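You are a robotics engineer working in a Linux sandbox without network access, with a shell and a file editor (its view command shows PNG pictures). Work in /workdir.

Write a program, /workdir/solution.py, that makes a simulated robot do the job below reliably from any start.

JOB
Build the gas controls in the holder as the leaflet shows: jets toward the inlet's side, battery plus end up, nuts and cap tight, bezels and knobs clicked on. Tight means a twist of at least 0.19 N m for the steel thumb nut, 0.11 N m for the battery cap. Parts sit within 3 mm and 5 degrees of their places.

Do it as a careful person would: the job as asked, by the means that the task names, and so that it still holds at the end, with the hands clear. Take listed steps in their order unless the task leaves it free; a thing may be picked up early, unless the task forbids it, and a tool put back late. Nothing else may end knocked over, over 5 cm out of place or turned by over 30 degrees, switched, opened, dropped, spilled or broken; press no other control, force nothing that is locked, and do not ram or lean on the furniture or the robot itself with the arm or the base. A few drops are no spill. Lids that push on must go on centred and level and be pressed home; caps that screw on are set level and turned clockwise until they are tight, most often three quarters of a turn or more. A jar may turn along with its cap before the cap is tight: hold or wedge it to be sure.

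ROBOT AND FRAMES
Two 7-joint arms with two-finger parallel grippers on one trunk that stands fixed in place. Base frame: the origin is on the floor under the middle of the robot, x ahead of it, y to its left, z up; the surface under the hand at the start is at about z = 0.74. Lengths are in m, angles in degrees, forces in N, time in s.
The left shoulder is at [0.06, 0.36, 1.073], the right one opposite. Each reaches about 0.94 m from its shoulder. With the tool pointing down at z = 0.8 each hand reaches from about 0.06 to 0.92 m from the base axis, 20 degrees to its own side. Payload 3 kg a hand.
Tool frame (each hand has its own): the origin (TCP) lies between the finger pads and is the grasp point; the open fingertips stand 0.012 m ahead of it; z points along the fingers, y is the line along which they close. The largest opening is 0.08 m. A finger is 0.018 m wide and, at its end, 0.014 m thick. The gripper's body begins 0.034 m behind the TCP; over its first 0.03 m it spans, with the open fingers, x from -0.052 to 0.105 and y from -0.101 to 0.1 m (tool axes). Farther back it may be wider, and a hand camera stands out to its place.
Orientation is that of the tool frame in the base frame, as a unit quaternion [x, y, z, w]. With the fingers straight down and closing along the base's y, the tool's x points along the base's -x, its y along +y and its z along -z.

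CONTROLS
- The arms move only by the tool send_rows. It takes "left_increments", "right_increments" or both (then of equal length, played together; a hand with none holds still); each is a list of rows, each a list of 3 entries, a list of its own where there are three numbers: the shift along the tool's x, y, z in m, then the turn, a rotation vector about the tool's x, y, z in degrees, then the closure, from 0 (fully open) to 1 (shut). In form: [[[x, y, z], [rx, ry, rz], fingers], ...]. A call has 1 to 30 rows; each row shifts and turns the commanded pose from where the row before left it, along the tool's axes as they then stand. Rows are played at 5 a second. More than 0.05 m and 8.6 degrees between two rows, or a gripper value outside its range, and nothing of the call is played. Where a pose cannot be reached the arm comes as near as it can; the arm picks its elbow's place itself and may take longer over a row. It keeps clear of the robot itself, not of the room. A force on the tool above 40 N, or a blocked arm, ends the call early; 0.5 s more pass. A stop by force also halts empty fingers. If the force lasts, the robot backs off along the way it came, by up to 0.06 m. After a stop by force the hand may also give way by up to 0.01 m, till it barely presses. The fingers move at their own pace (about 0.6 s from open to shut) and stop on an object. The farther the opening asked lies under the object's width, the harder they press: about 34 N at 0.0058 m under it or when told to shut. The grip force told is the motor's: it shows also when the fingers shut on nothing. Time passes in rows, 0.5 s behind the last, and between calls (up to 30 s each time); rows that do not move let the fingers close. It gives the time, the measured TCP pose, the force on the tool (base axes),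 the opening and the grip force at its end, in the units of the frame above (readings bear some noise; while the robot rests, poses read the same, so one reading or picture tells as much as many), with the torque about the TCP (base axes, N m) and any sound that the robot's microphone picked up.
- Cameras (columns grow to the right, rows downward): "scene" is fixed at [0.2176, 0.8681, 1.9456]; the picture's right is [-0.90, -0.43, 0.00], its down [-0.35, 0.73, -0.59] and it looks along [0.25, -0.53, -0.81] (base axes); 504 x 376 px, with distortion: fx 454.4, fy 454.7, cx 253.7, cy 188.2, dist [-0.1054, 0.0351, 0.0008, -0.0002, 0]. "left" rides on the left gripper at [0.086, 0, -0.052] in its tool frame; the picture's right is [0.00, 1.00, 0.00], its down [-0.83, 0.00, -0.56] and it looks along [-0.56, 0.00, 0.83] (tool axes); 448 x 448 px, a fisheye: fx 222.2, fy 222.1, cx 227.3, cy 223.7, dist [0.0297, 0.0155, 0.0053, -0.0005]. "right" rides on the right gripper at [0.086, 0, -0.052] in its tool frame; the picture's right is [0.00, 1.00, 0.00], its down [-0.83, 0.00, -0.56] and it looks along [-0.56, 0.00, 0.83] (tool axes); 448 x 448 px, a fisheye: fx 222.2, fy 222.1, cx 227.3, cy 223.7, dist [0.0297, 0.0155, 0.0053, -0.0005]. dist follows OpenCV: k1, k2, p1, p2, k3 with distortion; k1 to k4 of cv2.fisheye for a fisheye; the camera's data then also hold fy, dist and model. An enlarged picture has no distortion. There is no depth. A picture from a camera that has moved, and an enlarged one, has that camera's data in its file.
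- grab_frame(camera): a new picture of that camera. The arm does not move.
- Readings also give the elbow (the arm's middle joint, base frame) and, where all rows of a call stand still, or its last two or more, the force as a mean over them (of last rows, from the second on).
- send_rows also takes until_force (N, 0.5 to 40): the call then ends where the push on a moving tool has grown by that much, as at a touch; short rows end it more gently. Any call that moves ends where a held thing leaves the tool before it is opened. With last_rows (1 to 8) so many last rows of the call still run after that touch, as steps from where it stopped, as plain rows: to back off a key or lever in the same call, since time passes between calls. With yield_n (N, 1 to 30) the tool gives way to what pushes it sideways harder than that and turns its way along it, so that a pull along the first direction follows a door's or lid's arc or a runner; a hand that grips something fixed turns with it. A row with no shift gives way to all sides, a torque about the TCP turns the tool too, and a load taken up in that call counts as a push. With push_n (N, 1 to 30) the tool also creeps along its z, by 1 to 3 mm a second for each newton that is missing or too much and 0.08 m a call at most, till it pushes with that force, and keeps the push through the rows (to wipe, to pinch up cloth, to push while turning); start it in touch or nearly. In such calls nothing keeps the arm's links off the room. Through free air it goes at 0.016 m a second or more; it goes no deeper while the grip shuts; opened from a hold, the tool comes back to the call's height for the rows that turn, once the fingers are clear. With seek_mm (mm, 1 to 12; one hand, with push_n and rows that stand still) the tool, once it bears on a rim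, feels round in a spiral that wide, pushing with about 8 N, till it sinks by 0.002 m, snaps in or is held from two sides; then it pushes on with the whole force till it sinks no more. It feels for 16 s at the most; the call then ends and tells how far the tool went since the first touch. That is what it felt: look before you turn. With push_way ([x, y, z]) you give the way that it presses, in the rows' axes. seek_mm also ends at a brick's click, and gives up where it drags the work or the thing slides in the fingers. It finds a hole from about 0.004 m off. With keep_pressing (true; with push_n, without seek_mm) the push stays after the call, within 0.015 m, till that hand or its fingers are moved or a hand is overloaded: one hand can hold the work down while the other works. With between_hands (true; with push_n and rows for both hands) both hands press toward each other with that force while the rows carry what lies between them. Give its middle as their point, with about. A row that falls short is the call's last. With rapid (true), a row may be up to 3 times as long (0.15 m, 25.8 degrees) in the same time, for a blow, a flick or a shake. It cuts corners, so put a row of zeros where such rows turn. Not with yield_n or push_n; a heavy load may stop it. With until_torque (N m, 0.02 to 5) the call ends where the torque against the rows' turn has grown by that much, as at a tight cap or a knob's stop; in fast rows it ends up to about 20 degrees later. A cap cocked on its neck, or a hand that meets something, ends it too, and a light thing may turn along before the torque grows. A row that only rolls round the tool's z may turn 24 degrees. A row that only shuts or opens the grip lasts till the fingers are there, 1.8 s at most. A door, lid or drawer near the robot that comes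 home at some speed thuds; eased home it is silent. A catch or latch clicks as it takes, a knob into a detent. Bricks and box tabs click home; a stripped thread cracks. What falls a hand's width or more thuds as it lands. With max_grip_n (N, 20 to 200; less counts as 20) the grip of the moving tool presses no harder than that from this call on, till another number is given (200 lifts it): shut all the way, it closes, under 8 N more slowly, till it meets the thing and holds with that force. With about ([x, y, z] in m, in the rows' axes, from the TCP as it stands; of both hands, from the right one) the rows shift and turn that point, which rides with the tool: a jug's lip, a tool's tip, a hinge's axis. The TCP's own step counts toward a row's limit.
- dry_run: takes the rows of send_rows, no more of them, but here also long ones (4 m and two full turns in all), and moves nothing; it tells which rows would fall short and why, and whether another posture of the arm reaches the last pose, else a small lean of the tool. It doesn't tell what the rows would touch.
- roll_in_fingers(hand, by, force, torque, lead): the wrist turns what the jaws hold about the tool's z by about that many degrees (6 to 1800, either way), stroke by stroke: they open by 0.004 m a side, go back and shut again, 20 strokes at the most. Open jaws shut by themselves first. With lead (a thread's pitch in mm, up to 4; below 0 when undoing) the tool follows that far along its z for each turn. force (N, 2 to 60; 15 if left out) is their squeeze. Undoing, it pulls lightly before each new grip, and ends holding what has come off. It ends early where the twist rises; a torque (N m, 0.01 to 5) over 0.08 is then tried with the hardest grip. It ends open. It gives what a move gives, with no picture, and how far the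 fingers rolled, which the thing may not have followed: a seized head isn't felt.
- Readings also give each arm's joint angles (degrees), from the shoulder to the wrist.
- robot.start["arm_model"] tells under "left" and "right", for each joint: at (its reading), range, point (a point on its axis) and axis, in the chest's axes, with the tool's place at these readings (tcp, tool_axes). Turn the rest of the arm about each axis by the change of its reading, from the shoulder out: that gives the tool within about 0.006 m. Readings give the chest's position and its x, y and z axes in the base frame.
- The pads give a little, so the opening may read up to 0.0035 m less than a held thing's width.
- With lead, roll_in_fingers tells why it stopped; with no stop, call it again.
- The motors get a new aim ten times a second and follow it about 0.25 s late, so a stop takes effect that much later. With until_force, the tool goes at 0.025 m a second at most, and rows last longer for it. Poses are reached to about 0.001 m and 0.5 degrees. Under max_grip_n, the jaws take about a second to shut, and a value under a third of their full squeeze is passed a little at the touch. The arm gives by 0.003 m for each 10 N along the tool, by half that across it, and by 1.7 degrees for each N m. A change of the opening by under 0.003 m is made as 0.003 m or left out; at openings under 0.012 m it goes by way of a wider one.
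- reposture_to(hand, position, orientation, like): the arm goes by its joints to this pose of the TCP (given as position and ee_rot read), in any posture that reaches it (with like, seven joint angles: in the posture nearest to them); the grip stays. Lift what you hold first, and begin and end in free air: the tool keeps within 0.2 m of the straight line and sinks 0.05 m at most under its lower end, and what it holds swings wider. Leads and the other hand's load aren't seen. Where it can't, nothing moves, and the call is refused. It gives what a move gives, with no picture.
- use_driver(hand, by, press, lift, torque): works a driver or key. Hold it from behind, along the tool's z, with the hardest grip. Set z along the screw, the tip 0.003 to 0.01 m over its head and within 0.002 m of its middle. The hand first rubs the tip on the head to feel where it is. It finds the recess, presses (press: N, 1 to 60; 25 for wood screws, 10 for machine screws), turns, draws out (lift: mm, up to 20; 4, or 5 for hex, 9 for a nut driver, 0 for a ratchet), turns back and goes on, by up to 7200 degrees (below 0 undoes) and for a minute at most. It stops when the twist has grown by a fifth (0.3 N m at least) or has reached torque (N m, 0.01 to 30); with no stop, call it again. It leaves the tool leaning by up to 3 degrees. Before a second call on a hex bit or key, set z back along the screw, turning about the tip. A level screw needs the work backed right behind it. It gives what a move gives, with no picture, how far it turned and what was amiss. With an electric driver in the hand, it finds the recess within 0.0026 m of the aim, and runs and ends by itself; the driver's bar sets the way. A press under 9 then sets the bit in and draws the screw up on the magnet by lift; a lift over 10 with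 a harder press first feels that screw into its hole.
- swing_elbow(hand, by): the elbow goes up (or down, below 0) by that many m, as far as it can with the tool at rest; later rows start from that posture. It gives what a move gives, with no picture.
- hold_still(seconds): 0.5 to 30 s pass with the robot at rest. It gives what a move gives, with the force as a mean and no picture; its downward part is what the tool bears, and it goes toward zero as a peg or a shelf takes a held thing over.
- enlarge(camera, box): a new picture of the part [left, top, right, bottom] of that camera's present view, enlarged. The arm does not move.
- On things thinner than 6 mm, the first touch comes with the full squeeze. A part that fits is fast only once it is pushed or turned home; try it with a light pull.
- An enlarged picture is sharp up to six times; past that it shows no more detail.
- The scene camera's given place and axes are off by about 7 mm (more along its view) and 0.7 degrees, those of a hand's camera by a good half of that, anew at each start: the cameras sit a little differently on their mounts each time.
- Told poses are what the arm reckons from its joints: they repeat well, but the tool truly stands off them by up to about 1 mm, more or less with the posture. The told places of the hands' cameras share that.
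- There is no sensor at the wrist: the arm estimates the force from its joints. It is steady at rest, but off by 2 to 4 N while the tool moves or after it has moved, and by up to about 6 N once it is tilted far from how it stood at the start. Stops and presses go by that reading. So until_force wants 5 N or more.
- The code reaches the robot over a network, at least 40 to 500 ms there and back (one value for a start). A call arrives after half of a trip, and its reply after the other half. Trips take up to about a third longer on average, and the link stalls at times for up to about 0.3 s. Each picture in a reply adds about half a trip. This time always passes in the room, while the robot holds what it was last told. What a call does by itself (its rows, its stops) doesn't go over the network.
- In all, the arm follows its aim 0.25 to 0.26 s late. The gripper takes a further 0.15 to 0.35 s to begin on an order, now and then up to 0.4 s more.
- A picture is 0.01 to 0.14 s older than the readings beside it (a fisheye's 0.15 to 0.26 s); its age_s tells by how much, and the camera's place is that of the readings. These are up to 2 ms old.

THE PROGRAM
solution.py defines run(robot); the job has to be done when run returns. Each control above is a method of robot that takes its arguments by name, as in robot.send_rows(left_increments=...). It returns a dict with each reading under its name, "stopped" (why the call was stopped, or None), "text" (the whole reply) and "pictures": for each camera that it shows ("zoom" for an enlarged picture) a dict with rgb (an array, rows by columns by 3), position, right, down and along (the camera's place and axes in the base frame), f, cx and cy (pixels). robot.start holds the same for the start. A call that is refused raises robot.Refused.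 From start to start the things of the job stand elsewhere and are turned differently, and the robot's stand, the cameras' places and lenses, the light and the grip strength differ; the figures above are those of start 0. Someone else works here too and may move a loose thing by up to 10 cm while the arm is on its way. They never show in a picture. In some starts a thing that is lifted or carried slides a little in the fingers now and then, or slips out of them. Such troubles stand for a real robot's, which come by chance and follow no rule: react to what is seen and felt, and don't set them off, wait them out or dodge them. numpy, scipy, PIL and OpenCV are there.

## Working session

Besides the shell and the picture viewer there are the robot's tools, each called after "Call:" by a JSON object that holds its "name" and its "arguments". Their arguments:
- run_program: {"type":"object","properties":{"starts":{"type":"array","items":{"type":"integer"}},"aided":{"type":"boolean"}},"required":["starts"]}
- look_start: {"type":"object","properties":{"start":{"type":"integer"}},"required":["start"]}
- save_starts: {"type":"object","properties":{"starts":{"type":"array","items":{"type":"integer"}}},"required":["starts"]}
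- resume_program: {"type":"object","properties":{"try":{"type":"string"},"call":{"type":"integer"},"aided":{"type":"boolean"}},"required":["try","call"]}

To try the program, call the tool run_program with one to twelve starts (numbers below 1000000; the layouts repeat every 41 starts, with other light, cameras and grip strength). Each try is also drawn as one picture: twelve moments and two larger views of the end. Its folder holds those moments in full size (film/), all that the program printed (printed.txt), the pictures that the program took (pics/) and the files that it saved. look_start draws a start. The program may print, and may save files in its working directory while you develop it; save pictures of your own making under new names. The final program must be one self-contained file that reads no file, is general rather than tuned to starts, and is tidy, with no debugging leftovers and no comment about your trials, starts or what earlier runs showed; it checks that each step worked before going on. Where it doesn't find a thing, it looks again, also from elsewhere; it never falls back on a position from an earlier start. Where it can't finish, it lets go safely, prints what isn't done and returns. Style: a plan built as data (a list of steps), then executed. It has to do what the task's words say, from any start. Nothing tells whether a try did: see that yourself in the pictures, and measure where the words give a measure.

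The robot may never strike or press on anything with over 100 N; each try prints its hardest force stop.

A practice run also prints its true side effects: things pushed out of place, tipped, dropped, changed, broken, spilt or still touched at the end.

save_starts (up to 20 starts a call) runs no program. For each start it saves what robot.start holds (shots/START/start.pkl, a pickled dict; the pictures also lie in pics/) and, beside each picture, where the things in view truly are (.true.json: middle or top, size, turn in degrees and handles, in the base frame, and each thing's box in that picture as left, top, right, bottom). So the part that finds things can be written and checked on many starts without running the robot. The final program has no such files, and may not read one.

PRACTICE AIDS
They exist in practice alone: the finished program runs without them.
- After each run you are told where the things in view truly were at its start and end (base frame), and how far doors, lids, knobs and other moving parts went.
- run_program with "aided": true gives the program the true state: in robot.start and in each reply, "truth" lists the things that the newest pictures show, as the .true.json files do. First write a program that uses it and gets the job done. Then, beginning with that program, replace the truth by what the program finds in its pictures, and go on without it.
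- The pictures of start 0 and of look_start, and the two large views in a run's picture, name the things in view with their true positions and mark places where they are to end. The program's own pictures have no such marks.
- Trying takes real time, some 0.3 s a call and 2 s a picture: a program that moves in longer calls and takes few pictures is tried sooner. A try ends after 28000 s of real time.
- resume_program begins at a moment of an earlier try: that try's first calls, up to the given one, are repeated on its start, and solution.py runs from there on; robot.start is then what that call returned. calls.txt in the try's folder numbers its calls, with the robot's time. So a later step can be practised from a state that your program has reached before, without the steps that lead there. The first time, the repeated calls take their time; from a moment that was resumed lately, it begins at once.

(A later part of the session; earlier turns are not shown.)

View /workdir/runs/040_start106/film.png

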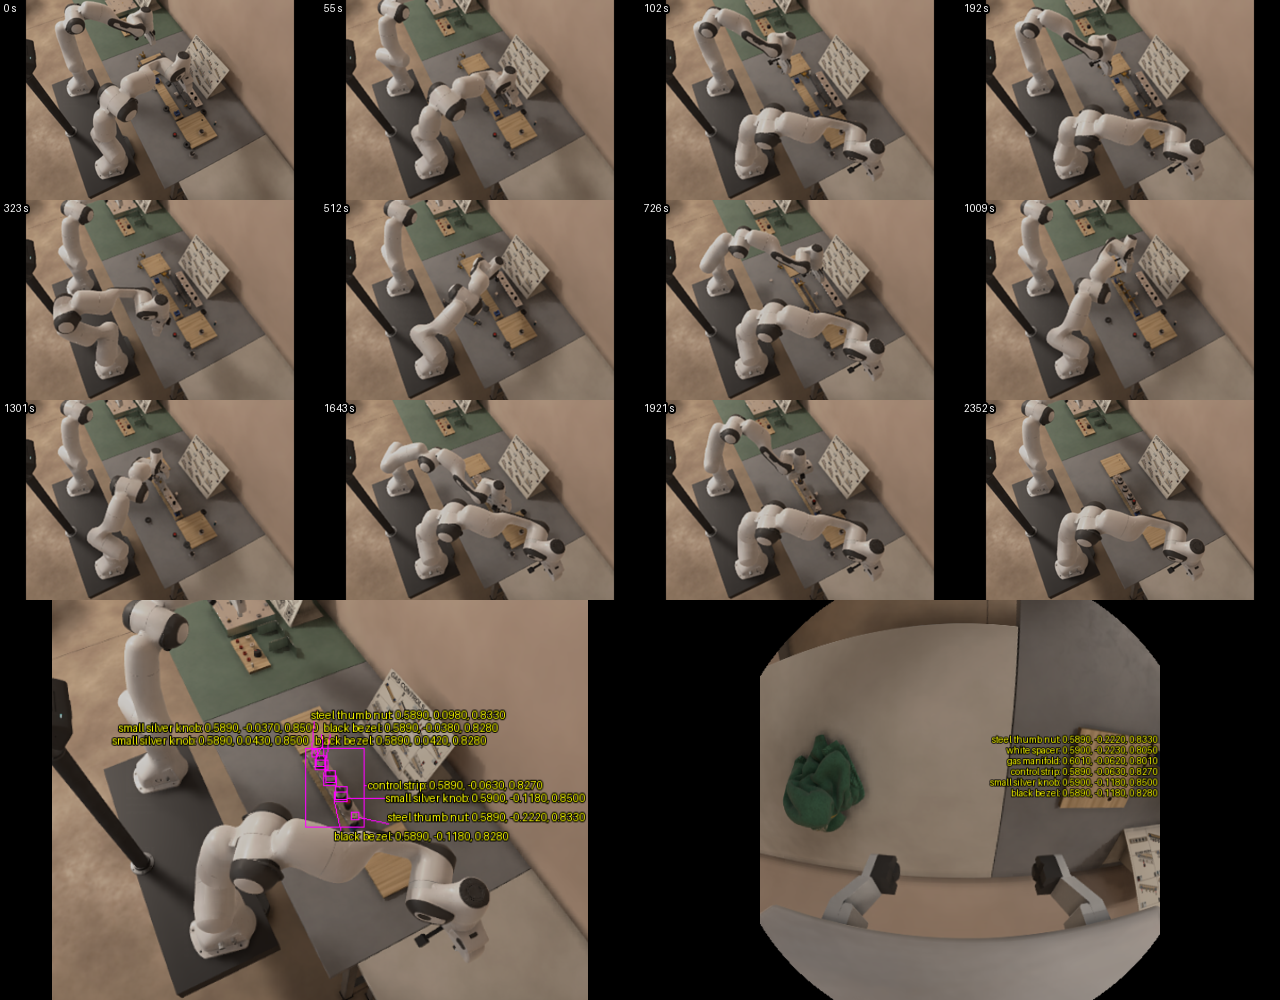

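```bash
cd /workdir && ./final && sed -n 1,420p solution.py
```

```text
2362 solution.py
"""Builds the gas controls in the holder.

The hands' cameras are set right by the holder, and the parts are found by fitting their shapes to the edges in
enlarged pictures. PLAN, at the end, lists the parts in the leaflet's order. Each step moves what is in its way, stands
its part up if need be, fits it, and checks by sight, twist or sound that it is in.
"""
from collections import Counter
from contextlib import contextmanager, suppress
from dataclasses import dataclass
from functools import cached_property
from itertools import chain, islice, product

import cv2
import numpy as np
from numpy.lib.stride_tricks import sliding_window_view
from scipy import ndimage
from scipy.spatial import ConvexHull
from scipy.spatial.distance import cdist
from scipy.spatial.transform import Rotation

MM = 0.001
UP = np.array([0.0, 0.0, 1.0])
TABLE = 0.74
HANDS = ("left", "right")
EVERY_WAY, ON_LEVEL, SHIFTS = (0, 1, 2, 3, 4, 5), (0, 1, 5), (0, 1, 2)


# ---------------------------------------------------------------- poses (4 x 4 matrices)

def pose(position=(0, 0, 0), rotation=None):
    t = np.eye(4)
    t[:3, 3] = position
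    if rotation is not None:
        t[:3, :3] = rotation
    return t


def shift(x=0.0, y=0.0, z=0.0):
    return pose((x, y, z))


def turn(axis, degrees):
    """A turn about "x", "y", "z" or a unit vector."""
    axis = np.eye(3)["xyz".index(axis)] if isinstance(axis, str) else np.asarray(axis, float)
    return pose(rotation=cv2.Rodrigues(axis * np.radians(degrees))[0])


def inverse(t):
    return pose(-t[:3, :3].T @ t[:3, 3], t[:3, :3].T)


def apply(t, points):
    return np.asarray(points, float) @ t[:3, :3].T + t[:3, 3]


def unit(v):
    v = np.asarray(v, float)
    return v / np.maximum(np.linalg.norm(v, axis=-1, keepdims=True), 1e-12)


def rotation_vector(matrix):
    return Rotation.from_matrix(matrix[:3, :3]).as_rotvec()


def angle_between(a, b):
    return float(np.degrees(np.arccos(np.clip(unit(a) @ unit(b), -1, 1))))


def swing(a, b):
    """The least turn that takes direction a to direction b."""
    axis = np.cross(a, b)
    if np.linalg.norm(axis) < 1e-9:
        axis = np.cross(a, (0.6, 0.8, 0.1))
    return turn(unit(axis), angle_between(a, b))


def about(point, rotation):
    return pose(point) @ rotation @ pose(-np.asarray(point))


def heading(v):
    return float(np.degrees(np.arctan2(v[1], v[0])))


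def wrap(degrees):
    return (degrees + 180.0) % 360.0 - 180.0


def distance(a, b):
    return float(np.linalg.norm(a[:3, 3] - b[:3, 3]))


def angle_apart(a, b):
    return float(np.degrees(np.linalg.norm(rotation_vector(inverse(a) @ b))))


# ---------------------------------------------------------------- shapes

class Shape:
    """Convex solids that hide and collide, and the edges that a camera sees. Sizes are given in mm."""

    def __init__(self, paint, spacing=1.0, grain=2.5):
        self.colour, self.spacing, self.grain = paint, spacing, grain
        self.solids, self.cones, self.paints = [], [], []
        self.points, self.tangents, self.skin, self.dabs, self.facing = np.zeros((5, 0, 3))

    def paint(self, colour):
        self.colour = colour
        return self

    def solid(self, corners):
        """Add a convex solid, with points all over its skin, and dabs of its paint well inside its faces."""
        hull = ConvexHull(np.asarray(corners, float) * MM)
        corners, faces, grain = hull.points[hull.vertices], hull.points[hull.simplices], self.grain * MM
        self.solids.append((corners, np.unique(hull.equations.round(6), axis=0)))
        skin = [corners]
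        for a, b, c in faces:
            n = int(np.ceil(np.linalg.norm([a - b, b - c, c - a], axis=1).max() / grain))
            i, j = np.triu_indices(n + 1)
            skin.append(a + np.outer(j / n, b - a) + np.outer(i / n, c - b))
        skin = np.vstack(skin)
        self.skin = np.vstack([self.skin, skin[np.unique(np.floor(skin / grain), axis=0, return_index=True)[1]]])
        areas = np.cumsum(np.linalg.norm(np.cross(faces[:, 1] - faces[:, 0], faces[:, 2] - faces[:, 0]), axis=1))
        count = int(np.clip(hull.area / grain ** 2 / 2, 8, 150))
        chosen = np.searchsorted(areas, (np.arange(count) + 0.5) / count * areas[-1])
        shares = np.random.default_rng(0).dirichlet((3, 3, 3), count)
        self.dabs = np.vstack([self.dabs, (shares[..., None] * faces[chosen]).sum(1)])
        self.facing = np.vstack([self.facing, hull.equations[chosen, :3]])
        self.paints += [self.colour] * count
        return self

    def edge(self, points, tangents):
        self.points = np.vstack([self.points, points * MM])
        self.tangents = np.vstack([self.tangents, unit(tangents)])
        return self

    def line(self, *corners):
        for a, b in zip(np.array(corners[:-1], float), np.array(corners[1:], float)):
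            n = max(1, round(np.linalg.norm(b - a) / self.spacing))
            self.edge(a + np.outer((np.arange(n) + 0.5) / n, b - a), np.tile(b - a, (n, 1)))
        return self

    def ring(self, radius, z, frame=np.eye(4), arc=(0, 360)):
        n = max(16, round(np.radians(arc[1] - arc[0]) * radius / self.spacing))
        a = np.radians(arc[0] + (np.arange(n) + 0.5) / n * (arc[1] - arc[0]))
        points = np.c_[radius * np.cos(a), radius * np.sin(a), np.full(n, z)]
        return self.edge(apply(frame, points), np.c_[-np.sin(a), np.cos(a), 0 * a] @ frame[:3, :3].T)

    def prism(self, outline, axis, low, high, edges=True):
        """A convex outline drawn out along axis 0, 1 or 2."""
        ends = [np.insert(np.array(outline, float), axis, level, axis=1) for level in (low, high)]
        if edges:
            for end in ends:
                self.line(*end, end[0])
            for a, b in zip(*ends):
                self.line(a, b)
        return self.solid(np.vstack(ends))

    def box(self, x, y, z, edges=True):
        return self.prism([(x[0], y[0]), (x[1], y[0]), (x[1], y[1]), (x[0], y[1])], 2, *z, edges)

    def lathe(self, profile, frame=np.eye(4), rings=None):
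        """A convex solid of revolution from (radius, z) pairs; rings lists the pairs that show as edges."""
        a = np.radians(np.arange(0, 360, 18))
        self.solid(apply(frame, [(r * c, r * s, z) for r, z in profile for c, s in zip(np.cos(a), np.sin(a))]))
        for i in range(len(profile)) if rings is None else rings:
            self.ring(*profile[i], frame)
        return self.flanks(profile, frame)

    def flanks(self, profile, frame=np.eye(4), arc=180):
        """A surface of revolution whose outline shows; it runs arc degrees to each side of the x axis."""
        for (r0, z0), (r1, z1) in zip(profile, profile[1:]):
            n = int(abs(z1 - z0) / self.spacing)
            for k in (np.arange(n) + 0.5) / max(n, 1):
                centre = apply(frame, (0, 0, z0 + k * (z1 - z0))) * MM
                radius, slope = (r0 + k * (r1 - r0)) * MM, (r1 - r0) / (z1 - z0)
                self.cones.append([*centre, *frame[:3, 2], radius, slope, np.cos(np.radians(arc))])
        return self

    def done(self):
        most = max(len(planes) for _, planes in self.solids)
        self.planes = np.array([np.vstack([p] + [p[:1]] * (most - len(p))) for _, p in self.solids])
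        self.corners = np.vstack([corners for corners, _ in self.solids])
        self.cones = np.array(self.cones).reshape(-1, 9)
        self.paints = np.array(self.paints)
        self.low, self.high = self.corners.min(0), self.corners.max(0)
        self.middle = (self.low + self.high) / 2
        self.radius = np.linalg.norm(self.corners - self.middle, axis=1).max()
        return self

    def depth(self, points):
        """About how far each point lies outside the shape (below zero inside)."""
        return (self.planes[..., :3] @ points.T + self.planes[..., 3:]).max(1).min(0)

    def hides(self, points, eye, margin=-0.15 * MM):
        """Which points can't be seen from eye, if the shape is larger by margin."""
        ahead = points - eye
        along = np.clip(ahead @ (self.middle - eye) / (ahead ** 2).sum(1), 0, 1)
        if np.linalg.norm(eye + along[:, None] * ahead - self.middle, axis=1).min(initial=9) > self.radius + margin:
            return np.zeros(len(points), bool)
        start = (self.planes[..., :3] @ points.T + self.planes[..., 3:] - margin).astype(np.float32)
        end = (self.planes[..., :3] @ eye + self.planes[..., 3] - margin).astype(np.float32)[..., None]
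        with np.errstate(divide="ignore", invalid="ignore"):
            crossing = start / (start - end)
        enter = np.where(start > 0, np.where(end > 0, 2, crossing), 0).max(1)
        leave = np.where(end > 0, np.where(start > 0, -1, crossing), 1).min(1)
        return (enter < leave).any(0)

    def edges_from(self, eye, every=1):
        """The points and tangents of the edges and outlines that are seen from eye."""
        points, tangents = [self.points[::every]], [self.tangents[::every]]
        if len(self.cones):
            cones = self.cones[::every]
            centre, axis, radius, slope = cones[:, :3], cones[:, 3:6], cones[:, 6:7], cones[:, 7:8]
            height = ((eye - centre) * axis).sum(1, keepdims=True)
            out = eye - centre - height * axis
            cos = (radius + slope * height) / np.maximum(np.linalg.norm(out, axis=1, keepdims=True), 1e-9)
            sin = np.sqrt(1 - np.clip(cos, -1, 1) ** 2)
            for side in (-1, 1):
                spoke = cos * unit(out) + side * sin * np.cross(axis, unit(out))
                seen = (np.abs(cos[:, 0]) < 0.98) & (spoke[:, 0] >= cones[:, 8])
                points.append((centre + radius * spoke)[seen])
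                tangents.append(unit(axis + slope * spoke)[seen])
        points, tangents = np.vstack(points), np.vstack(tangents)
        seen = ~self.hides(points, eye) & (np.abs((tangents * unit(eye - points)).sum(1)) < 0.97)
        return points[seen], tangents[seen]


# ---------------------------------------------------------------- the parts, each standing as it is built in
# x runs along the holder away from the inlet's end, y points to the inlet's side.

STUDS = (-160, 160)
PORTS = (-105, -25, 55)
TUBE = 114
SEAT = 166


def holder_shape():
    shape = Shape("wood", 1.5, 6).box((-205, 205), (-35, 35), (0, 12), False)
    shape.line((205, 35, 12), (205, -35, 12), (-205, -35, 12), (-205, 35, 12), (205, 35, 12))
    shape.box((-162, -115), (23, 33), (11, 12), False).paint("blue")
    for end in (-1, 1):
        shape.box((end * 148.2, end * 184), (-18, 18), (12, 27.4))
        wall = [(172.6, 27.4), (184, 27.4), (184, 42.5), (175.6, 42.5), (172.6, 38)]
        shape.prism([(end * x, z) for x, z in wall], 1, -18, 18)
        for side in (-1, 1):
            wall = [(10.4, 27.4), (18, 27.4), (18, 42.5), (13.4, 42.5), (10.4, 38)]
            shape.prism([(side * y, z) for y, z in wall], 0, end * 148.2, end * 172.6)
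            shape.ring(3.5, 13.4, shift(end * 195, side * 24))
    return shape.done()


def board_shape(length, width, pegs=()):
    x, y = length / 2, width / 2
    shape = Shape("wood", 3, 12).box((-x, x), (-y, y), (0, 14), False)
    shape.line((x, y, 14), (x, -y, 14), (-x, -y, 14), (-x, y, 14), (x, y, 14))
    for peg in pegs:
        shape.lathe([(2.5, 14), (2.5, 28)], shift(*peg), rings=())
    return shape.done()


def leaflet_shape():
    shape = Shape("white", 3, 20).prism([(0, 0), (135, 265), (270, 0)], 0, -210, 210, False)
    return shape.line((-210, 45, 88), (-210, 0, 0), (210, 0, 0), (210, 45, 88)).done()


def manifold_shape():
    shape = Shape("dark", 1.5, 4).box((-172, 172), (-10, 10), (0, 20)).paint("steel")
    for x in STUDS:
        shape.lathe([(3, 20), (3, 55.5), (2.9, 67), (2, 68)], shift(x), rings=(0, 1, 3))
    for x in PORTS:
        shape.ring(4.4, 20, shift(x))
    inlet = shift(-136, 0, 10) @ turn("x", -90)
    shape.paint("brass").lathe([(7.6, 10), (7.6, 18)], inlet)
    return shape.lathe([(5.7, 18), (5.7, 32.5), (4.2, 34)], inlet, rings=(0, 2)).done()


def strip_shape():
    shape = Shape("steel", 1.5, 5).box((-178, 178), (-29, 29), (18.6, 20.6), False)
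    shape.line((178, 29, 20.6), (178, -29, 20.6), (-178, -29, 20.6), (-178, 29, 20.6), (178, 29, 20.6))
    for y in (-29, 29):
        shape.box((-178, 178), (y, y * 27 / 29), (0, 18.6), False)
        shape.line((178, y, 20.6), (178, y, 0), (-178, y, 0), (-178, y, 20.6))
    for x, radius in [(x, 3.8) for x in STUDS] + [(x, 13) for x in PORTS]:
        shape.ring(radius, 20.6, shift(x))
    return shape.paint("black").lathe([(11, 20.6), (11, 44.6)], shift(TUBE)).ring(7.5, 44.6, shift(TUBE)).done()


def valve_shape():
    shape = Shape("brass").box((-11.7, 11.7), (-14.3, 14.3), (0.4, 19.6))
    for side in (-1, 1):
        cheek = [(10.45, 0), (14.6, 0), (14.6, -14), (12.4, -14), (10.45, -11.4)]
        shape.prism([(side * y, z) for y, z in cheek], 0, -12, 12)
    jet = shift(0, 0, 9) @ turn("x", -90)
    shape.lathe([(3.85, 14.6), (3.85, 30.7)], jet).lathe([(4.5, 30.7), (4.5, 36.5), (2.8, 38.5)], jet, rings=(0, 2))
    shape.lathe([(2.9, -10), (3.9, -9), (3.9, 0)], rings=(0, 2))
    round_side = [(4 * np.cos(a), 4 * np.sin(a)) for a in np.radians(np.linspace(-128.7, 128.7, 13))]
    shape.prism(round_side, 2, 27.7, 62.5, False).flanks([(4, 28), (4, 62)], arc=128)
    shape.ring(3, 63, arc=(-120, 120)).line((-1.5, -2.6, 63), (-1.5, 2.6, 63))
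    shape.line((-2.5, -3.1, 28), (-2.5, -3.1, 62), (-2.5, 3.1, 62), (-2.5, 3.1, 28))
    return shape.paint("steel").lathe([(9.4, 20), (9.4, 27.7)]).done()


def spacer_shape():
    shape = Shape("white").lathe([(7, 0), (7.45, 0.45), (7.45, 35.55), (7, 36)])
    return shape.ring(4.5, 36).ring(4.5, 0).done()


def nut_shape():
    shape = Shape("steel").lathe([(11.2, 4), (12.1, 4.6), (12.1, 14.15), (11.6, 15)], rings=(1, 2, 3))
    return shape.lathe([(7.6, 0), (7.6, 4)]).ring(3.3, 15).ring(3.8, 0).done()


def battery_shape():
    shape = Shape("teal").lathe([(6.6, 0), (7.1, 1.5), (7.1, 37)], rings=(1, 2))
    shape.paint("copper").lathe([(7.1, 37), (7.1, 47.5)], rings=())
    shape.paint("steel").lathe([(7.1, 47.5), (7.1, 48.3)], rings=(1,))
    return shape.lathe([(2.6, 48.3), (2.6, 50.2)], rings=(1,)).done()


def cap_shape():
    shape = Shape("black").lathe([(14.8, 0.2), (14.8, 22.15), (13.3, 23.65)], rings=(0, 1)).ring(11.5, 0.2)
    return shape.paint("red").lathe([(9, 23.65), (9, 24.65), (7.5, 26)], rings=(0, 1)).done()


def bezel_shape():
    shape = Shape("black").lathe([(23.95, 5.1), (24.2, 8.5), (21.4, 14)])
    return shape.lathe([(12.7, 0), (12.7, 5.1)], rings=(0,)).ring(8.9, 14).ring(8.9, 0).done()


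def with_pointer(shape):
    """The knob's rib and the white line on its top."""
    shape.box((-18.8, -17), (-1.1, 1.1), (7, 23.6), False)
    shape.line((-18.8, 1.1, 7), (-18.8, 1.1, 23.6), (-18.8, -1.1, 23.6), (-18.8, -1.1, 7))
    return shape.box((-14.7, -3), (-1.45, 1.45), (26.8, 27.5))


def knob_shape():
    shape = Shape("steel").lathe([(19, 0), (20.1, 1.6), (20.1, 4.3), (18.3, 6)], rings=(1, 2)).ring(5.2, 0)
    with_pointer(shape.lathe([(18.3, 6), (17.5, 22.9), (15.9, 25.5)], rings=(1,)))
    return shape.paint("black").lathe([(15.9, 25.6), (15, 26.6)]).done()


POINTER = with_pointer(Shape("steel")).done()


@dataclass(frozen=True)
class Grip:
    """The jaws close on the point (x, z in mm), across the part's y axis turned by one of the turns (None: by any).

    An endwise grip closes along the part's axis. It only serves to move a part that lies on its side.
    """
    x: float
    z: float
    width: float
    turns: tuple = None
    cost: float = 0.0
    endwise: bool = False


@dataclass(frozen=True, eq=False)
class Kind:
    """A keyed kind has to be turned the right way. Let go up to askew degrees off upright, it comes to stand."""
    name: str
    shape: Shape
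    count: int = 1
    grips: tuple = ()
    keyed: bool = True
    askew: float = 0.0


ACROSS, ALONG = (0, 180), (90, 270)
HOLDER = Kind("holder", holder_shape())
PEG_BOARD = Kind("board with pegs", board_shape(200, 190, [(x, 57) for x in (-75, -25, 25, 75)]))
PLAIN_BOARD = Kind("plain board", board_shape(230, 210))
LEAFLET = Kind("leaflet", leaflet_shape())
MANIFOLD = Kind("manifold", manifold_shape(), 1,
                tuple(Grip(x, 11, 20, ACROSS, abs(x) / 20) for x in range(-60, 61, 15)))
BY_A_STUD = Kind("manifold", MANIFOLD.shape, 1, tuple(Grip(x, z, 6, ALONG) for x in STUDS for z in (42, 54)))
STRIP = Kind("strip", strip_shape(), 1, (Grip(0, 11, 58, ACROSS), Grip(TUBE, 34, 22, ALONG, 3),
                                         Grip(TUBE, 34, 22, (75, 105, 255, 285), 4)))
VALVE = Kind("valve", valve_shape(), 3, (Grip(0.75, 42, 6.5, ALONG), Grip(0, 42, 8, ACROSS, 1),
                                         Grip(0.75, 52, 6.5, ALONG, 2), Grip(0, 52, 8, ACROSS, 3),
                                         Grip(0, -5, 29.2, ACROSS, 9), Grip(0, 10, 23.4, ALONG, 9)), askew=12)
SPACER = Kind("spacer", spacer_shape(), 2, (Grip(0, 25, 15), Grip(0, 31, 15, cost=1),
                                            Grip(0, 18, 15, cost=2), Grip(0, 6, 15, cost=3),
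                                            Grip(0, 18, 36, cost=3, endwise=True)), keyed=False, askew=11)
NUT = Kind("nut", nut_shape(), 2, (Grip(0, 9.5, 24.5), Grip(0, 7.5, 15, cost=3, endwise=True)), keyed=False, askew=24)
BATTERY = Kind("battery", battery_shape(), 1, (Grip(0, 42, 14.2), Grip(0, 25, 14.2, cost=4),
                                               Grip(0, 25.2, 50.4, cost=4, endwise=True)), keyed=False, askew=7)
CAP = Kind("cap", cap_shape(), 1, (Grip(0, 12, 30),), keyed=False, askew=24)
BEZEL = Kind("bezel", bezel_shape(), 3, (Grip(0, 8.5, 48.6),), keyed=False, askew=30)
KNOB = Kind("knob", knob_shape(), 3, (Grip(0, 15, 36.6), Grip(0, 6, 40.2, cost=4),
                                      Grip(0, 13.3, 26.6, cost=3, endwise=True)), askew=27)
SMALL_PARTS = (VALVE, SPACER, NUT, BATTERY, CAP, BEZEL, KNOB)


@dataclass(eq=False)
class Thing:
    """A thing on the bench. One that isn't seen has been let go, and its pose is only what is expected."""
    kind: Kind
    at: np.ndarray
    loose: bool = True
    seen: bool = True

    @property
    def shape(self):
        return self.kind.shape

    @property
    def middle(self):
        return apply(self.at, self.shape.middle)

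    @property
    def corners(self):
        return apply(self.at, self.shape.corners)

    @property
    def skin(self):
        return apply(self.at, self.shape.skin)
```

```bash
cd /workdir && sed -n 420,890p solution.py
```

```text
        return apply(self.at, self.shape.skin)

    @property
    def tilt(self):
        return angle_between(self.at[:3, 2], UP)


# ---------------------------------------------------------------- the gripper, in the tool's frame

FINGER = Shape("black", grain=3).box((-9, 9), (0, 14.5), (-9, 12), False).prism(
    [(8, -9), (16, -9), (27, -26), (27, -37), (8, -37)], 0, -10.5, 10.5, False).done()
PALM = Shape("white", grain=7).prism(
    [(-22, -32), (22, -32), (27, -42), (34, -100), (-34, -100), (-27, -42)], 1, -105, 105, False).done()
WRIST = Shape("black", grain=6).box((-54, -26), (-17, 17), (-87, -41), False)
WRIST.box((66, 109), (-17, 17), (-87, -42), False)
WRIST.lathe([(48, -100), (85, -125), (85, -150)], rings=()).done()


def gripper(at, opening):
    """The pieces of a gripper that its camera sees, as (shape, pose) pairs."""
    return [(PALM, at)] + [(FINGER, at @ turn("z", side) @ shift(0, opening / 2)) for side in (0, 180)]


# ---------------------------------------------------------------- pictures, and shapes fitted to their edges

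# Ranges of brightness and of warmth, both against the table's grey.
PAINTS = {"black": ((0, 0.68), (-0.2, 0.3)), "dark": ((0, 0.95), (-0.2, 0.2)), "steel": ((0.45, 9), (-0.2, 0.42)),
          "white": ((0.6, 9), (-0.15, 0.25)), "wood": ((0.5, 9), (0.11, 0.45)), "brass": ((0, 9), (0.27, 1)),
          "copper": ((0, 9), (0.12, 1)), "red": ((0, 9), (0.35, 1)), "teal": ((0, 9), (-1, -0.06)),
          "blue": ((0.15, 9), (-1, -0.25))}
WIDTHS = (8, 5, 3, 2, 1.2, 0.7, 0.4, 0.25)


def sample(image, uv):
    """The image at the pixels uv (..., 2)."""
    flat = np.asarray(uv, np.float32).reshape(-1, 2)
    count = len(flat)
    grid = np.resize(flat, (count // 1024 + 1, 1024, 2)) if count else np.zeros((1, 1, 2), np.float32)
    out = cv2.remap(image, grid, None, cv2.INTER_LINEAR, borderMode=cv2.BORDER_REPLICATE)
    return out.reshape(-1, *image.shape[2:])[:count].reshape(*np.shape(uv)[:-1], *image.shape[2:])


class View:
    """An enlarged picture with its camera's pose, the table's colour, and the (shape, pose) pairs that block it."""

    def __init__(self, picture, mount=np.eye(4), grey=(110, 110, 110), blockers=()):
        self.rgb = picture["rgb"]
        axes = Rotation.from_matrix(np.array([picture[k] for k in ("right", "down", "along")]).T).as_matrix()
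        self.told = pose(picture["position"], axes)
        self.camera = self.told @ mount
        self.f, self.centre = picture["f"], np.array([picture["cx"], picture["cy"]])
        self.grey, self.blockers = np.array(grey), list(blockers)
        self.smooth = cv2.GaussianBlur(self.rgb.astype(np.float32), (0, 0), 1.0)
        self.dx = cv2.Scharr(self.smooth, -1, 1, 0, scale=1 / 32)
        self.dy = cv2.Scharr(self.smooth, -1, 0, 1, scale=1 / 32)
        self.noise = float(np.median(np.linalg.norm(self.dx[::3, ::3], axis=2)))

    @property
    def eye(self):
        return self.camera[:3, 3]

    @property
    def tool(self):
        return self.told @ inverse(CAMERA)

    @property
    def scale(self):
        """About how many pixels a metre on the table takes."""
        return self.f / (self.eye[2] - TABLE)

    def project(self, points):
        local = (np.asarray(points) - self.eye) @ self.camera[:3, :3]
        return local[..., :2] / np.maximum(local[..., 2:], 1e-3) * self.f + self.centre

    def rays(self, uv):
        flat = (np.asarray(uv, float) - self.centre) / self.f
        return unit(np.concatenate([flat, np.ones_like(flat[..., :1])], -1) @ self.camera[:3, :3].T)

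    def on_level(self, uv, z):
        rays = self.rays(uv)
        return self.eye + rays * (z - self.eye[2]) / rays[..., 2:]

    def shows(self, points, blockers=()):
        """Which points lie in the picture, and behind none of its own blockers and none of the things given."""
        uv = self.project(points)
        seen = ((uv > 3) & (uv < np.array(self.rgb.shape[1::-1]) - 4)).all(-1)
        own, given = [(*pair, 0.7 * MM) for pair in self.blockers], [(t.shape, t.at, -0.5 * MM) for t in blockers]
        for shape, at, margin in own + given:
            if seen.any():
                back = inverse(at)
                seen[seen] = ~shape.hides(apply(back, points[seen]), apply(back, self.eye), margin)
        return seen

    def has_paint(self, uv, paint):
        colour = sample(self.smooth, uv) / self.grey
        warmth = (colour[..., 0] - colour[..., 2]) / (colour[..., 0] + colour[..., 2] + 0.05)
        (dim, bright), (cold, warm) = PAINTS[paint]
        return (colour.mean(-1) > dim) & (colour.mean(-1) < bright) & (warmth > cold) & (warmth < warm)

    @cached_property
    def edges(self):
        """The picture's edge pixels, their tangents, and their steepness."""
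        xx, xy, yy = (self.dx ** 2).sum(2), (self.dx * self.dy).sum(2), (self.dy ** 2).sum(2)
        steepness = np.sqrt((xx + yy) / 2 + np.hypot((xx - yy) / 2, xy))
        v, u = np.nonzero(steepness > 1.5 * self.noise + 0.7)
        angle = np.arctan2(2 * xy[v, u], xx[v, u] - yy[v, u]) / 2
        uv, normal, here = np.c_[u, v], np.c_[np.cos(angle), np.sin(angle)], steepness[v, u]
        peak = (here > sample(steepness, uv + normal)) & (here >= sample(steepness, uv - normal))
        return uv[peak], normal[peak] @ [[0, 1], [-1, 0]], here[peak] - 1.5 * self.noise

    def outline(self, shape, at, every=1, blockers=()):
        """The shape's visible edge points and their tangents, in the base frame."""
        points, tangents = shape.edges_from(apply(inverse(at), self.eye), every)
        points, tangents = apply(at, points), tangents @ at[:3, :3].T
        seen = self.shows(points, blockers)
        return points[seen], tangents[seen]

    def normals(self, points, tangents):
        """Pixels, edge normals in the picture, and the pixels along them that a shift of one metre gives."""
        local = (points - self.eye) @ self.camera[:3, :3]
        uv = local[:, :2] / local[:, 2:] * self.f + self.centre
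        along = unit(self.project(points + 1e-4 * tangents) - uv)
        normal = np.c_[-along[:, 1], along[:, 0]]
        slope = np.c_[normal, -(normal * local[:, :2]).sum(1) / local[:, 2]] * self.f / local[:, 2:]
        return uv, normal, slope @ self.camera[:3, :3].T

    def nearest_edges(self, uv, normal, sigma):
        """How far along its normal each point is from an edge of the picture, and the trust in that."""
        steps = np.arange(-np.ceil(2.5 * sigma) - 1, np.ceil(2.5 * sigma) + 2)
        line = uv[:, None] + steps[:, None] * normal[:, None]
        dx, dy = sample(self.dx, line), sample(self.dy, line)
        nx, ny = normal[:, :1, None].astype(np.float32), normal[:, 1:, None].astype(np.float32)
        across = np.sqrt(((dx * nx + dy * ny) ** 2).sum(2))
        aslant = ((dy * nx - dx * ny) ** 2).sum(2)[:, 1:-1]
        before, here, after = across[:, :-2], across[:, 1:-1], across[:, 2:]
        peak = (here > before) & (here >= after)
        where = steps[1:-1] + np.where(peak, (after - before) / (2 * (2 * here - before - after) + 1e-6), 0)
        clear = np.maximum(here - 1.5 * self.noise, 0)
        weight = peak * clear / (clear + 2.0) * (here ** 2 / (here ** 2 + aslant + 1e-6)) ** 4
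        weight = weight * np.exp(-0.5 * (where / sigma) ** 2)
        total = weight.sum(1)
        return (weight * where).sum(1) / (total + 1e-9), np.minimum(total, weight.max(1) * 1.5)

    def misfit(self, points, tangents, width):
        """For edge points: the way in which the picture can move each, how far it would (m), and the trust in that."""
        uv, normal, slope = self.normals(points, tangents)
        scale = np.median(np.linalg.norm(slope, axis=1))
        offset, weight = self.nearest_edges(uv, normal, max(width * MM * scale, 1.0))
        return slope / scale, offset / scale, weight


def nudge(step):
    """A small shift and turn, given as six numbers."""
    return pose(step[:3], cv2.Rodrigues(np.array(step[3:], float))[0])


def fit(shape, at, views, widths, free=EVERY_WAY, blockers=(), axes=np.eye(3), every=1):
    """Move a shape till its edges lie on those of the pictures; widths tells how far to look (mm), stage by stage.

    free lists the shifts (0 to 2) and turns (3 to 5) that may change, along the given axes.
    Gives the pose, and the share of the edges that were found.
    """
    free, support = list(free), 0.0
    damping = np.array([1.0] * 3 + [min(shape.radius, 0.015) ** 2] * 3)[free] * 0.002
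    for width in widths:
        back = inverse(at)
        outlines = [(view, *view.outline(shape, at, every * (1 + (width > 1)), blockers)) for view in views]
        outlines = [(view, apply(back, p), t @ back[:3, :3].T) for view, p, t in outlines if len(p)]
        if not outlines:
            return at, 0.0
        for _ in range(3):
            centre = apply(at, shape.middle)
            points = [apply(at, p) for _, p, _ in outlines]
            misfits = [view.misfit(p, t @ at[:3, :3].T, width) for p, (view, _, t) in zip(points, outlines)]
            ways, offsets, weights = map(np.concatenate, zip(*misfits))
            rows = np.c_[ways @ axes, np.cross(np.vstack(points) - centre, ways) @ axes][:, free]
            step = np.zeros(6)
            step[free] = np.linalg.solve(rows.T * weights @ rows + np.diag(damping * (weights.sum() + 1)),
                                         rows.T * weights @ offsets)
            at = about(centre, nudge([*axes @ step[:3], *axes @ step[3:]])) @ at
            support = float(weights.mean())
    return at, support


def refit(shape, at, views, free=EVERY_WAY, blockers=(), axes=np.eye(3), widest=3):
    """Fit a shape that is about in place to close pictures: the best of fits that look ever farther for its edges."""
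    fits = []
    for widths in (WIDTHS[first:] for first, width in enumerate(WIDTHS[:-1]) if width <= widest):
        shifted, _ = fit(shape, at, views, widths[:2], [way for way in free if way in SHIFTS], blockers, axes)
        fits.append(fit(shape, shifted, views, widths[len(widths) > 3:], free, blockers, axes))
    return max(fits, key=lambda found: found[1])


def likeness(shape, at, views, blockers=()):
    """How well the pictures' colours agree with the shape's paints, from 0 to 1."""
    agree = {}
    for view in views:
        eye = apply(inverse(at), view.eye)
        seen = ((unit(eye - shape.dabs) * shape.facing).sum(1) > 0.3) & ~shape.hides(shape.dabs, eye)
        seen[seen] = view.shows(apply(at, shape.dabs[seen]), blockers)
        for paint in np.unique(shape.paints[seen]):
            uv = view.project(apply(at, shape.dabs[seen & (shape.paints == paint)]))
            agree.setdefault(paint, []).extend(view.has_paint(uv, paint))
    weights = [min(len(dabs), 25) for dabs in agree.values()]
    return float(np.average([np.mean(dabs) for dabs in agree.values()], weights=weights)) if agree else 0.0


# ---------------------------------------------------------------- finding things whose pose isn't known

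DIRECTIONS = 8
SPOT_HEIGHT = 0.012

# The kinds that look much the same after half a turn about this axis.
HALF_TURNS = {MANIFOLD: "z", STRIP: "z", VALVE: "z", NUT: "x", CAP: "x", BEZEL: "x"}


def edge_cells(points, tangents, centre, cell):
    """The direction, row and column of level edges in a grid whose cell (0, 0) lies at centre."""
    direction = np.round(np.arctan2(tangents[:, 1], tangents[:, 0]) / np.pi * DIRECTIONS).astype(int) % DIRECTIONS
    return direction, *np.round((points[:, :2] - centre[:2]) / cell).astype(int).T


def fresh_edges(view, things, floor=TABLE):
    """The view's edges that belong to none of the things. Boards, and things under the floor, may carry new ones."""
    known = np.zeros(view.rgb.shape[:2], np.uint8)
    for shape, at in [(thing.shape, thing.at) for thing in things] + view.blockers:
        for corners, _ in shape.solids:
            solid = apply(at, corners)
            if solid[:, 2].max() > floor + 3 * MM and (apply(inverse(view.camera), solid)[:, 2] > 0.005).all():
                hull = cv2.convexHull(np.clip(view.project(solid), -9999, 9999).astype(np.int32))
                is_board = shape.paints[0] == "wood" and np.ptp(corners[:, 0]) > 0.15
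                cv2.drawContours(known, [hull], 0, 1, 1 if is_board else -1)
        u, v = view.project(view.outline(shape, at, 1, things if floor > TABLE + MM else ())[0]).astype(int).T
        known[v, u] = 1
    uv, tangents, steepness = view.edges
    away = cv2.distanceTransform(1 - known, cv2.DIST_L2, 3)[uv[:, 1], uv[:, 0]] > 2 + 1.5 * MM * view.scale
    return uv[away], tangents[away], steepness[away]


def edge_grid(views, things, centre, cell, half, floor=TABLE):
    """For each direction, how near the cells of a level grid round centre are to such a fresh edge."""
    grid = np.zeros((DIRECTIONS, 2 * half + 1, 2 * half + 1), np.float32)
    for view in views:
        uv, tangents, steepness = fresh_edges(view, things, floor)
        points = view.on_level(uv, centre[2])
        direction, i, j = edge_cells(points, view.on_level(uv + tangents, centre[2]) - points, centre, cell)
        inside = (np.abs(i) <= half) & (np.abs(j) <= half)
        strength = steepness / (steepness + 3)
        np.maximum.at(grid, (direction[inside], i[inside] + half, j[inside] + half), strength[inside])
    grid = np.maximum(grid, 0.7 * np.maximum(np.roll(grid, 1, 0), np.roll(grid, -1, 0)))
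    grid = np.maximum(grid, 0.8 * ndimage.maximum_filter(grid, (1, 3, 3)))
    return grid - ndimage.gaussian_filter(grid.mean(0), 2)


def correlate(grid, cells, reach):
    """How well edge cells lie on the grid's edges, summed, for each shift by up to reach cells."""
    direction, i, j = cells
    windows = sliding_window_view(grid, (2 * reach + 1, 2 * reach + 1), axis=(1, 2))
    half = windows.shape[1] // 2
    inside = (np.abs(i) <= half) & (np.abs(j) <= half)
    return windows[direction[inside], i[inside] + half, j[inside] + half].sum(0)


def overlap(view, grid, points, tangents, centre, cell, reach):
    """How well edge points, as the view shows them, lie on its grid's edges, for each shift by up to reach cells."""
    level, onward = (view.on_level(view.project(p), centre[2]) for p in (points, points + 0.1 * MM * tangents))
    return correlate(grid, edge_cells(level, onward - level, centre, cell), reach)


def seen_shift(view, points, tangents, reach=24):
    """The level shift, of up to reach mm, that brings edge points best onto the view's edges."""
    centre = points.mean(0)
    scores = overlap(view, edge_grid([view], [], centre, MM, reach + 70), points, tangents, centre, MM, reach)
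    return np.append(np.subtract(peaks(scores, 1, 0)[0], reach), 0) * MM


def fit_mount(shape, at, views):
    """How a camera sits on its mount, from pictures of a level, fixed shape. Gives that, the pose and the support."""
    mount, support = np.eye(4), 0.0
    for stage, width in enumerate(np.repeat((3, 2, 1.5, 1, 0.7, 0.5, 0.35, 0.25), 3)):
        rows, offsets, weights = [], [], []
        for view in views:
            view.camera = view.told @ mount
            points, tangents = view.outline(shape, at)
            if len(points):
                ways, offset, weight = view.misfit(points, tangents, width)
                if stage < 3:
                    offset, weight = ways @ seen_shift(view, points[::3], tangents[::3]), np.full(len(ways), 0.1)
                axes = view.camera[:3, :3]
                rows.append(np.c_[ways, np.cross(points - at[:3, 3], ways)[:, 2],
                                  -ways @ axes, -np.cross(points - view.eye, ways) @ axes])
                offsets.append(offset)
                weights.append(weight)
        if not rows:
            break
        rows, offsets, weights = np.vstack(rows), np.concatenate(offsets), np.concatenate(weights)
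        damping = np.diag([1, 1, 1, 0.01, 1, 1, 1, 0.04, 0.04, 0.04])
        step = np.linalg.solve(rows.T * weights @ rows + damping, rows.T * weights @ offsets)
        at = about(at[:3, 3], nudge([*step[:3], 0, 0, step[3]])) @ at
        mount, support = mount @ nudge(step[4:]), float(weights.mean())
    return mount, at, support


@dataclass
class Match:
    thing: Thing
    support: float = 0.0
    likeness: float = 0.0
    length: float = 0.0

    @property
    def good(self):
        return self.support > 0.36 and self.likeness > 0.55

    @property
    def score(self):
        return (self.support - 0.2) * self.likeness * self.length ** 0.25


def look_alikes(thing):
    """Other poses that a fit may have mistaken for this one: turned half round, or upright under the same top."""
    if thing.kind in HALF_TURNS:
        yield thing.at @ about(thing.shape.middle * UP, turn(HALF_TURNS[thing.kind], 180))
    if thing.kind in SMALL_PARTS and 4 < thing.tilt < 30:
        yield about(apply(thing.at, thing.shape.high * UP), swing(thing.at[:3, 2], UP)) @ thing.at


def judge(kind, guess, views, blockers, widths, free=EVERY_WAY):
    """Fit a kind from a guess, and from the poses that look alike, and tell how well it explains the pictures."""
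    def fitted(start, stages):
        at, support = fit(kind.shape, start, views, stages, free, blockers, every=2)
        length = kind.shape.spacing * sum(len(view.outline(kind.shape, at, 1, blockers)[0]) for view in views)
        return Match(Thing(kind, at), support, likeness(kind.shape, at, views, blockers), length)

    match = fitted(guess, widths)
    if kind is KNOB:
        spins = [match.thing.at @ turn("z", spin) for spin in range(0, 360, 8)]
        best = max(spins, key=lambda spun: found_length(POINTER, spun, views, 0.6, [Thing(kind, spun), *blockers]))
        return fitted(best, (0.8, widths[-1]))
    for rival in [fitted(at, np.add((0.9, 0.4, 0), widths[-1])) for at in look_alikes(match.thing)]:
        if rival.good and rival.score > 1.1 * match.score:
            match = rival
    return match


def levelled(thing, views, blockers):
    """A thing that seems all but level, fitted as level if the pictures bear that out, and not sunk into its base."""
    axis, up = thing.at[:3, 2], UP * np.sign(thing.at[2, 2])
    if angle_between(axis, up) > 8:
        return thing
    (at, support), (_, askew) = (fit(thing.shape, at, views, WIDTHS[-3:], (0, 1, 2, 5), blockers)
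                                 for at in (about(thing.middle, swing(axis, up)) @ thing.at, thing.at))
    if support < 0.88 * askew and angle_between(axis, up) > 1.5:
        return thing
    raised = [Thing(thing.kind, shift(0, 0, by * MM) @ at) for by in np.arange(0, 4, 0.5)]
    return next((t for t in raised if clearance(t.corners, blockers) > -0.8 * MM), raised[0])


def plausible(match, views, things):
    """Whether a thing has room to be where it seems, and has its edges found in every direction, not along one line.

    Shapes have no holes, so a thing that is seen clearly may overlap more with what it sits on.
    """
    thing = match.thing
    inner = apply(thing.at, 0.7 * thing.shape.skin + 0.3 * thing.shape.middle)
    buried = [inner[:, 2] < TABLE - MM] + [other.shape.depth(apply(inverse(other.at), inner)) < 0 for other in things]
    twice = any(other.kind is thing.kind and np.linalg.norm(other.middle - thing.middle) < 0.02 for other in things)
    weakest = 0.0
    for view in views:
        points, tangents = view.outline(thing.shape, thing.at, 1, things)
        if len(points) > 10:
            normals, trust = view.normals(points, tangents)[1], view.misfit(points, tangents, 0.5)[2]
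            shares = np.linalg.solve(normals.T @ normals + 0.01 * np.eye(2), normals.T * trust @ normals)
            weakest += np.linalg.eigvals(shares).real.min() / len(views)
    return np.any(buried, axis=0).mean() < (0.35 if match.support > 0.55 else 0.15) and not twice and weakest > 0.25


def found_length(shape, at, views, width, blockers):
    outlines = [(view, *view.outline(shape, at, 1, blockers)) for view in views]
    return sum((view.misfit(p, t, width)[2] - 0.2).sum() for view, p, t in outlines if len(p))


def find_flat(kind, level, guess, reach, turns, views, blockers):
    """Look for a large thing on the table by the edges of its face at level, near a guess and turned from it."""
    shape, cell = kind.shape, 3 * MM
    face = np.flatnonzero(np.abs(shape.points[:, 2] - level) < 2 * MM)
    face = face[::max(1, len(face) // 120)]
    centre, reach = guess[:3, 3] + level * UP, int(reach / cell)
    half = reach + int(np.linalg.norm(shape.points[face], axis=1).max() / cell) + 2
    grid = edge_grid(views, blockers, centre, cell, half)
    guesses = []
    for at in [guess @ turn("z", by) for by in turns]:
        cells = edge_cells(apply(at, shape.points[face]), shape.tangents[face] @ at[:3, :3].T, centre, cell)
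        scores = correlate(grid, cells, reach)
        for i, j in peaks(scores, 3, 4):
            guesses.append((scores[i, j], shift((i - reach) * cell, (j - reach) * cell) @ at))
    apart = []
    for _, at in sorted(guesses, key=lambda g: -g[0]):
        if len(apart) < 30 and all(distance(at, other) > 8 * MM or angle_apart(at, other) > 5 for other in apart):
            apart.append(at)
    guesses = sorted(apart, key=lambda at: -likeness(shape, at, views))[:5] + apart[:5]
    return max((judge(kind, at, views, blockers, (4, 2, 1), ON_LEVEL) for at in guesses), key=lambda match: match.score)


def peaks(scores, count, apart):
    """The places of the highest scores that lie apart."""
    scores, places = scores.copy(), []
    for _ in range(count):
        i, j = np.unravel_index(scores.argmax(), scores.shape)
        places.append((i, j))
        scores[max(i - apart, 0):i + apart + 1, max(j - apart, 0):j + apart + 1] = -np.inf
    return places


def attitudes(kind):
    """The ways in which a part may be lying."""
    if kind in (MANIFOLD, STRIP):
        return [turn("z", spin) @ turn("y", pitch) @ turn("x", roll)
                for spin in range(0, 360, 3) for pitch in (-10, -5, 0, 5, 10)
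                for roll in ((0, 90, -90, -112) if kind is MANIFOLD else (0, -20, 20))]
    if kind is VALVE:
        rests = [np.eye(4), turn("y", 90), turn("y", -90), turn("x", 90), turn("x", -41)]
        return [turn("z", spin) @ rest for rest in rests for spin in range(0, 360, 15)]
    tilts = np.arange(0, 91 if kind is SPACER else 181, 22.5)
    return [turn("z", spin) @ turn("y", tilt) for tilt in tilts
            for spin in np.linspace(0, 360, max(1, round(16 * np.sin(np.radians(tilt)))), endpoint=False)]


def identify(spot, views, things, kinds, size=1):
    """The part of one of the kinds that lies near a spot, a little over its floor, which the first view shows, or None.

    size tells how many times wider and coarser than for a small part the search is.
    """
    cell, reach, floor, stride = 1.3 * MM * size, 24, spot[2] - SPOT_HEIGHT, 3 * MM * size
    things = [t for t in things if t.shape.depth(apply(inverse(t.at), spot[None]))[0] < 0.09 * size]
    grids = [edge_grid([view], things, spot, cell, reach + 60, floor) for view in views]
    column = spot + np.outer(np.arange(0, 0.12, stride), UP)
    tops = [np.flatnonzero(t.shape.depth(apply(inverse(t.at), column)) < 0.02 * size).max(initial=0) for t in things]
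    rises = np.arange(max([1, *tops]) + 1) * stride
    slants = [(view.eye - spot)[:2] / (view.eye - spot)[2] for view in views]
    matches = []
    for kind in kinds:
        guesses = []
        for attitude in attitudes(kind):
            at = pose(spot - apply(attitude, kind.shape.middle)) @ attitude
            at[2, 3] += floor - apply(at, kind.shape.corners)[:, 2].min()
            scores, count = 0.0, 1
            for view, grid, slant in zip(views, grids, slants):
                points, tangents = kind.shape.edges_from(apply(inverse(at), view.eye), 3)
                seen = overlap(view, grid, apply(at, points), tangents @ at[:3, :3].T, spot, cell, reach)
                slides = np.round(np.outer(rises, slant - slants[0]) / cell).astype(int)
                scores = scores + np.array([np.roll(seen, slide, (0, 1)) for slide in slides])
                count += len(points)
            k, i, j = np.unravel_index(scores.argmax(), scores.shape)
            by = (np.array([i, j]) - reach) * cell + rises[k] * slants[0]
            guesses.append((scores.max() / count, shift(*by, rises[k]) @ at))
        guesses = [at for _, at in sorted(guesses, key=lambda g: -g[0])[:12]]
        rough = [at for at in guesses if likeness(kind.shape, at, views, things) > 0.45][:5]
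        rough = [fit(kind.shape, at, views, np.multiply((2, 1.2, 0.6), size), blockers=things, every=2) for at in rough]
        rough.sort(key=lambda found: -found[1])
        matches += [judge(kind, at, views, things, np.multiply((0.6, 0.35), size)) for at, _ in rough[:2]]
    matches = [match for match in matches if match.good and plausible(match, views, things)]
    return levelled(max(matches, key=lambda match: match.score).thing, views, things) if matches else None


def unexplained(view, things, holder, least):
    """The spots on the holder's table where the view has fresh edges that run in all directions."""
    uv, tangents, steepness = fresh_edges(view, things)
    contrast = (steepness / (sample(view.smooth, uv).mean(1) + 30)) ** 2
    x, y, _ = apply(inverse(holder), view.on_level(uv, TABLE + SPOT_HEIGHT)).T
    weights = contrast / (contrast + 0.04 ** 2) * ((np.abs(x) < 0.585) & (y > -0.32) & (y < 0.42)) * view.scale * MM
```

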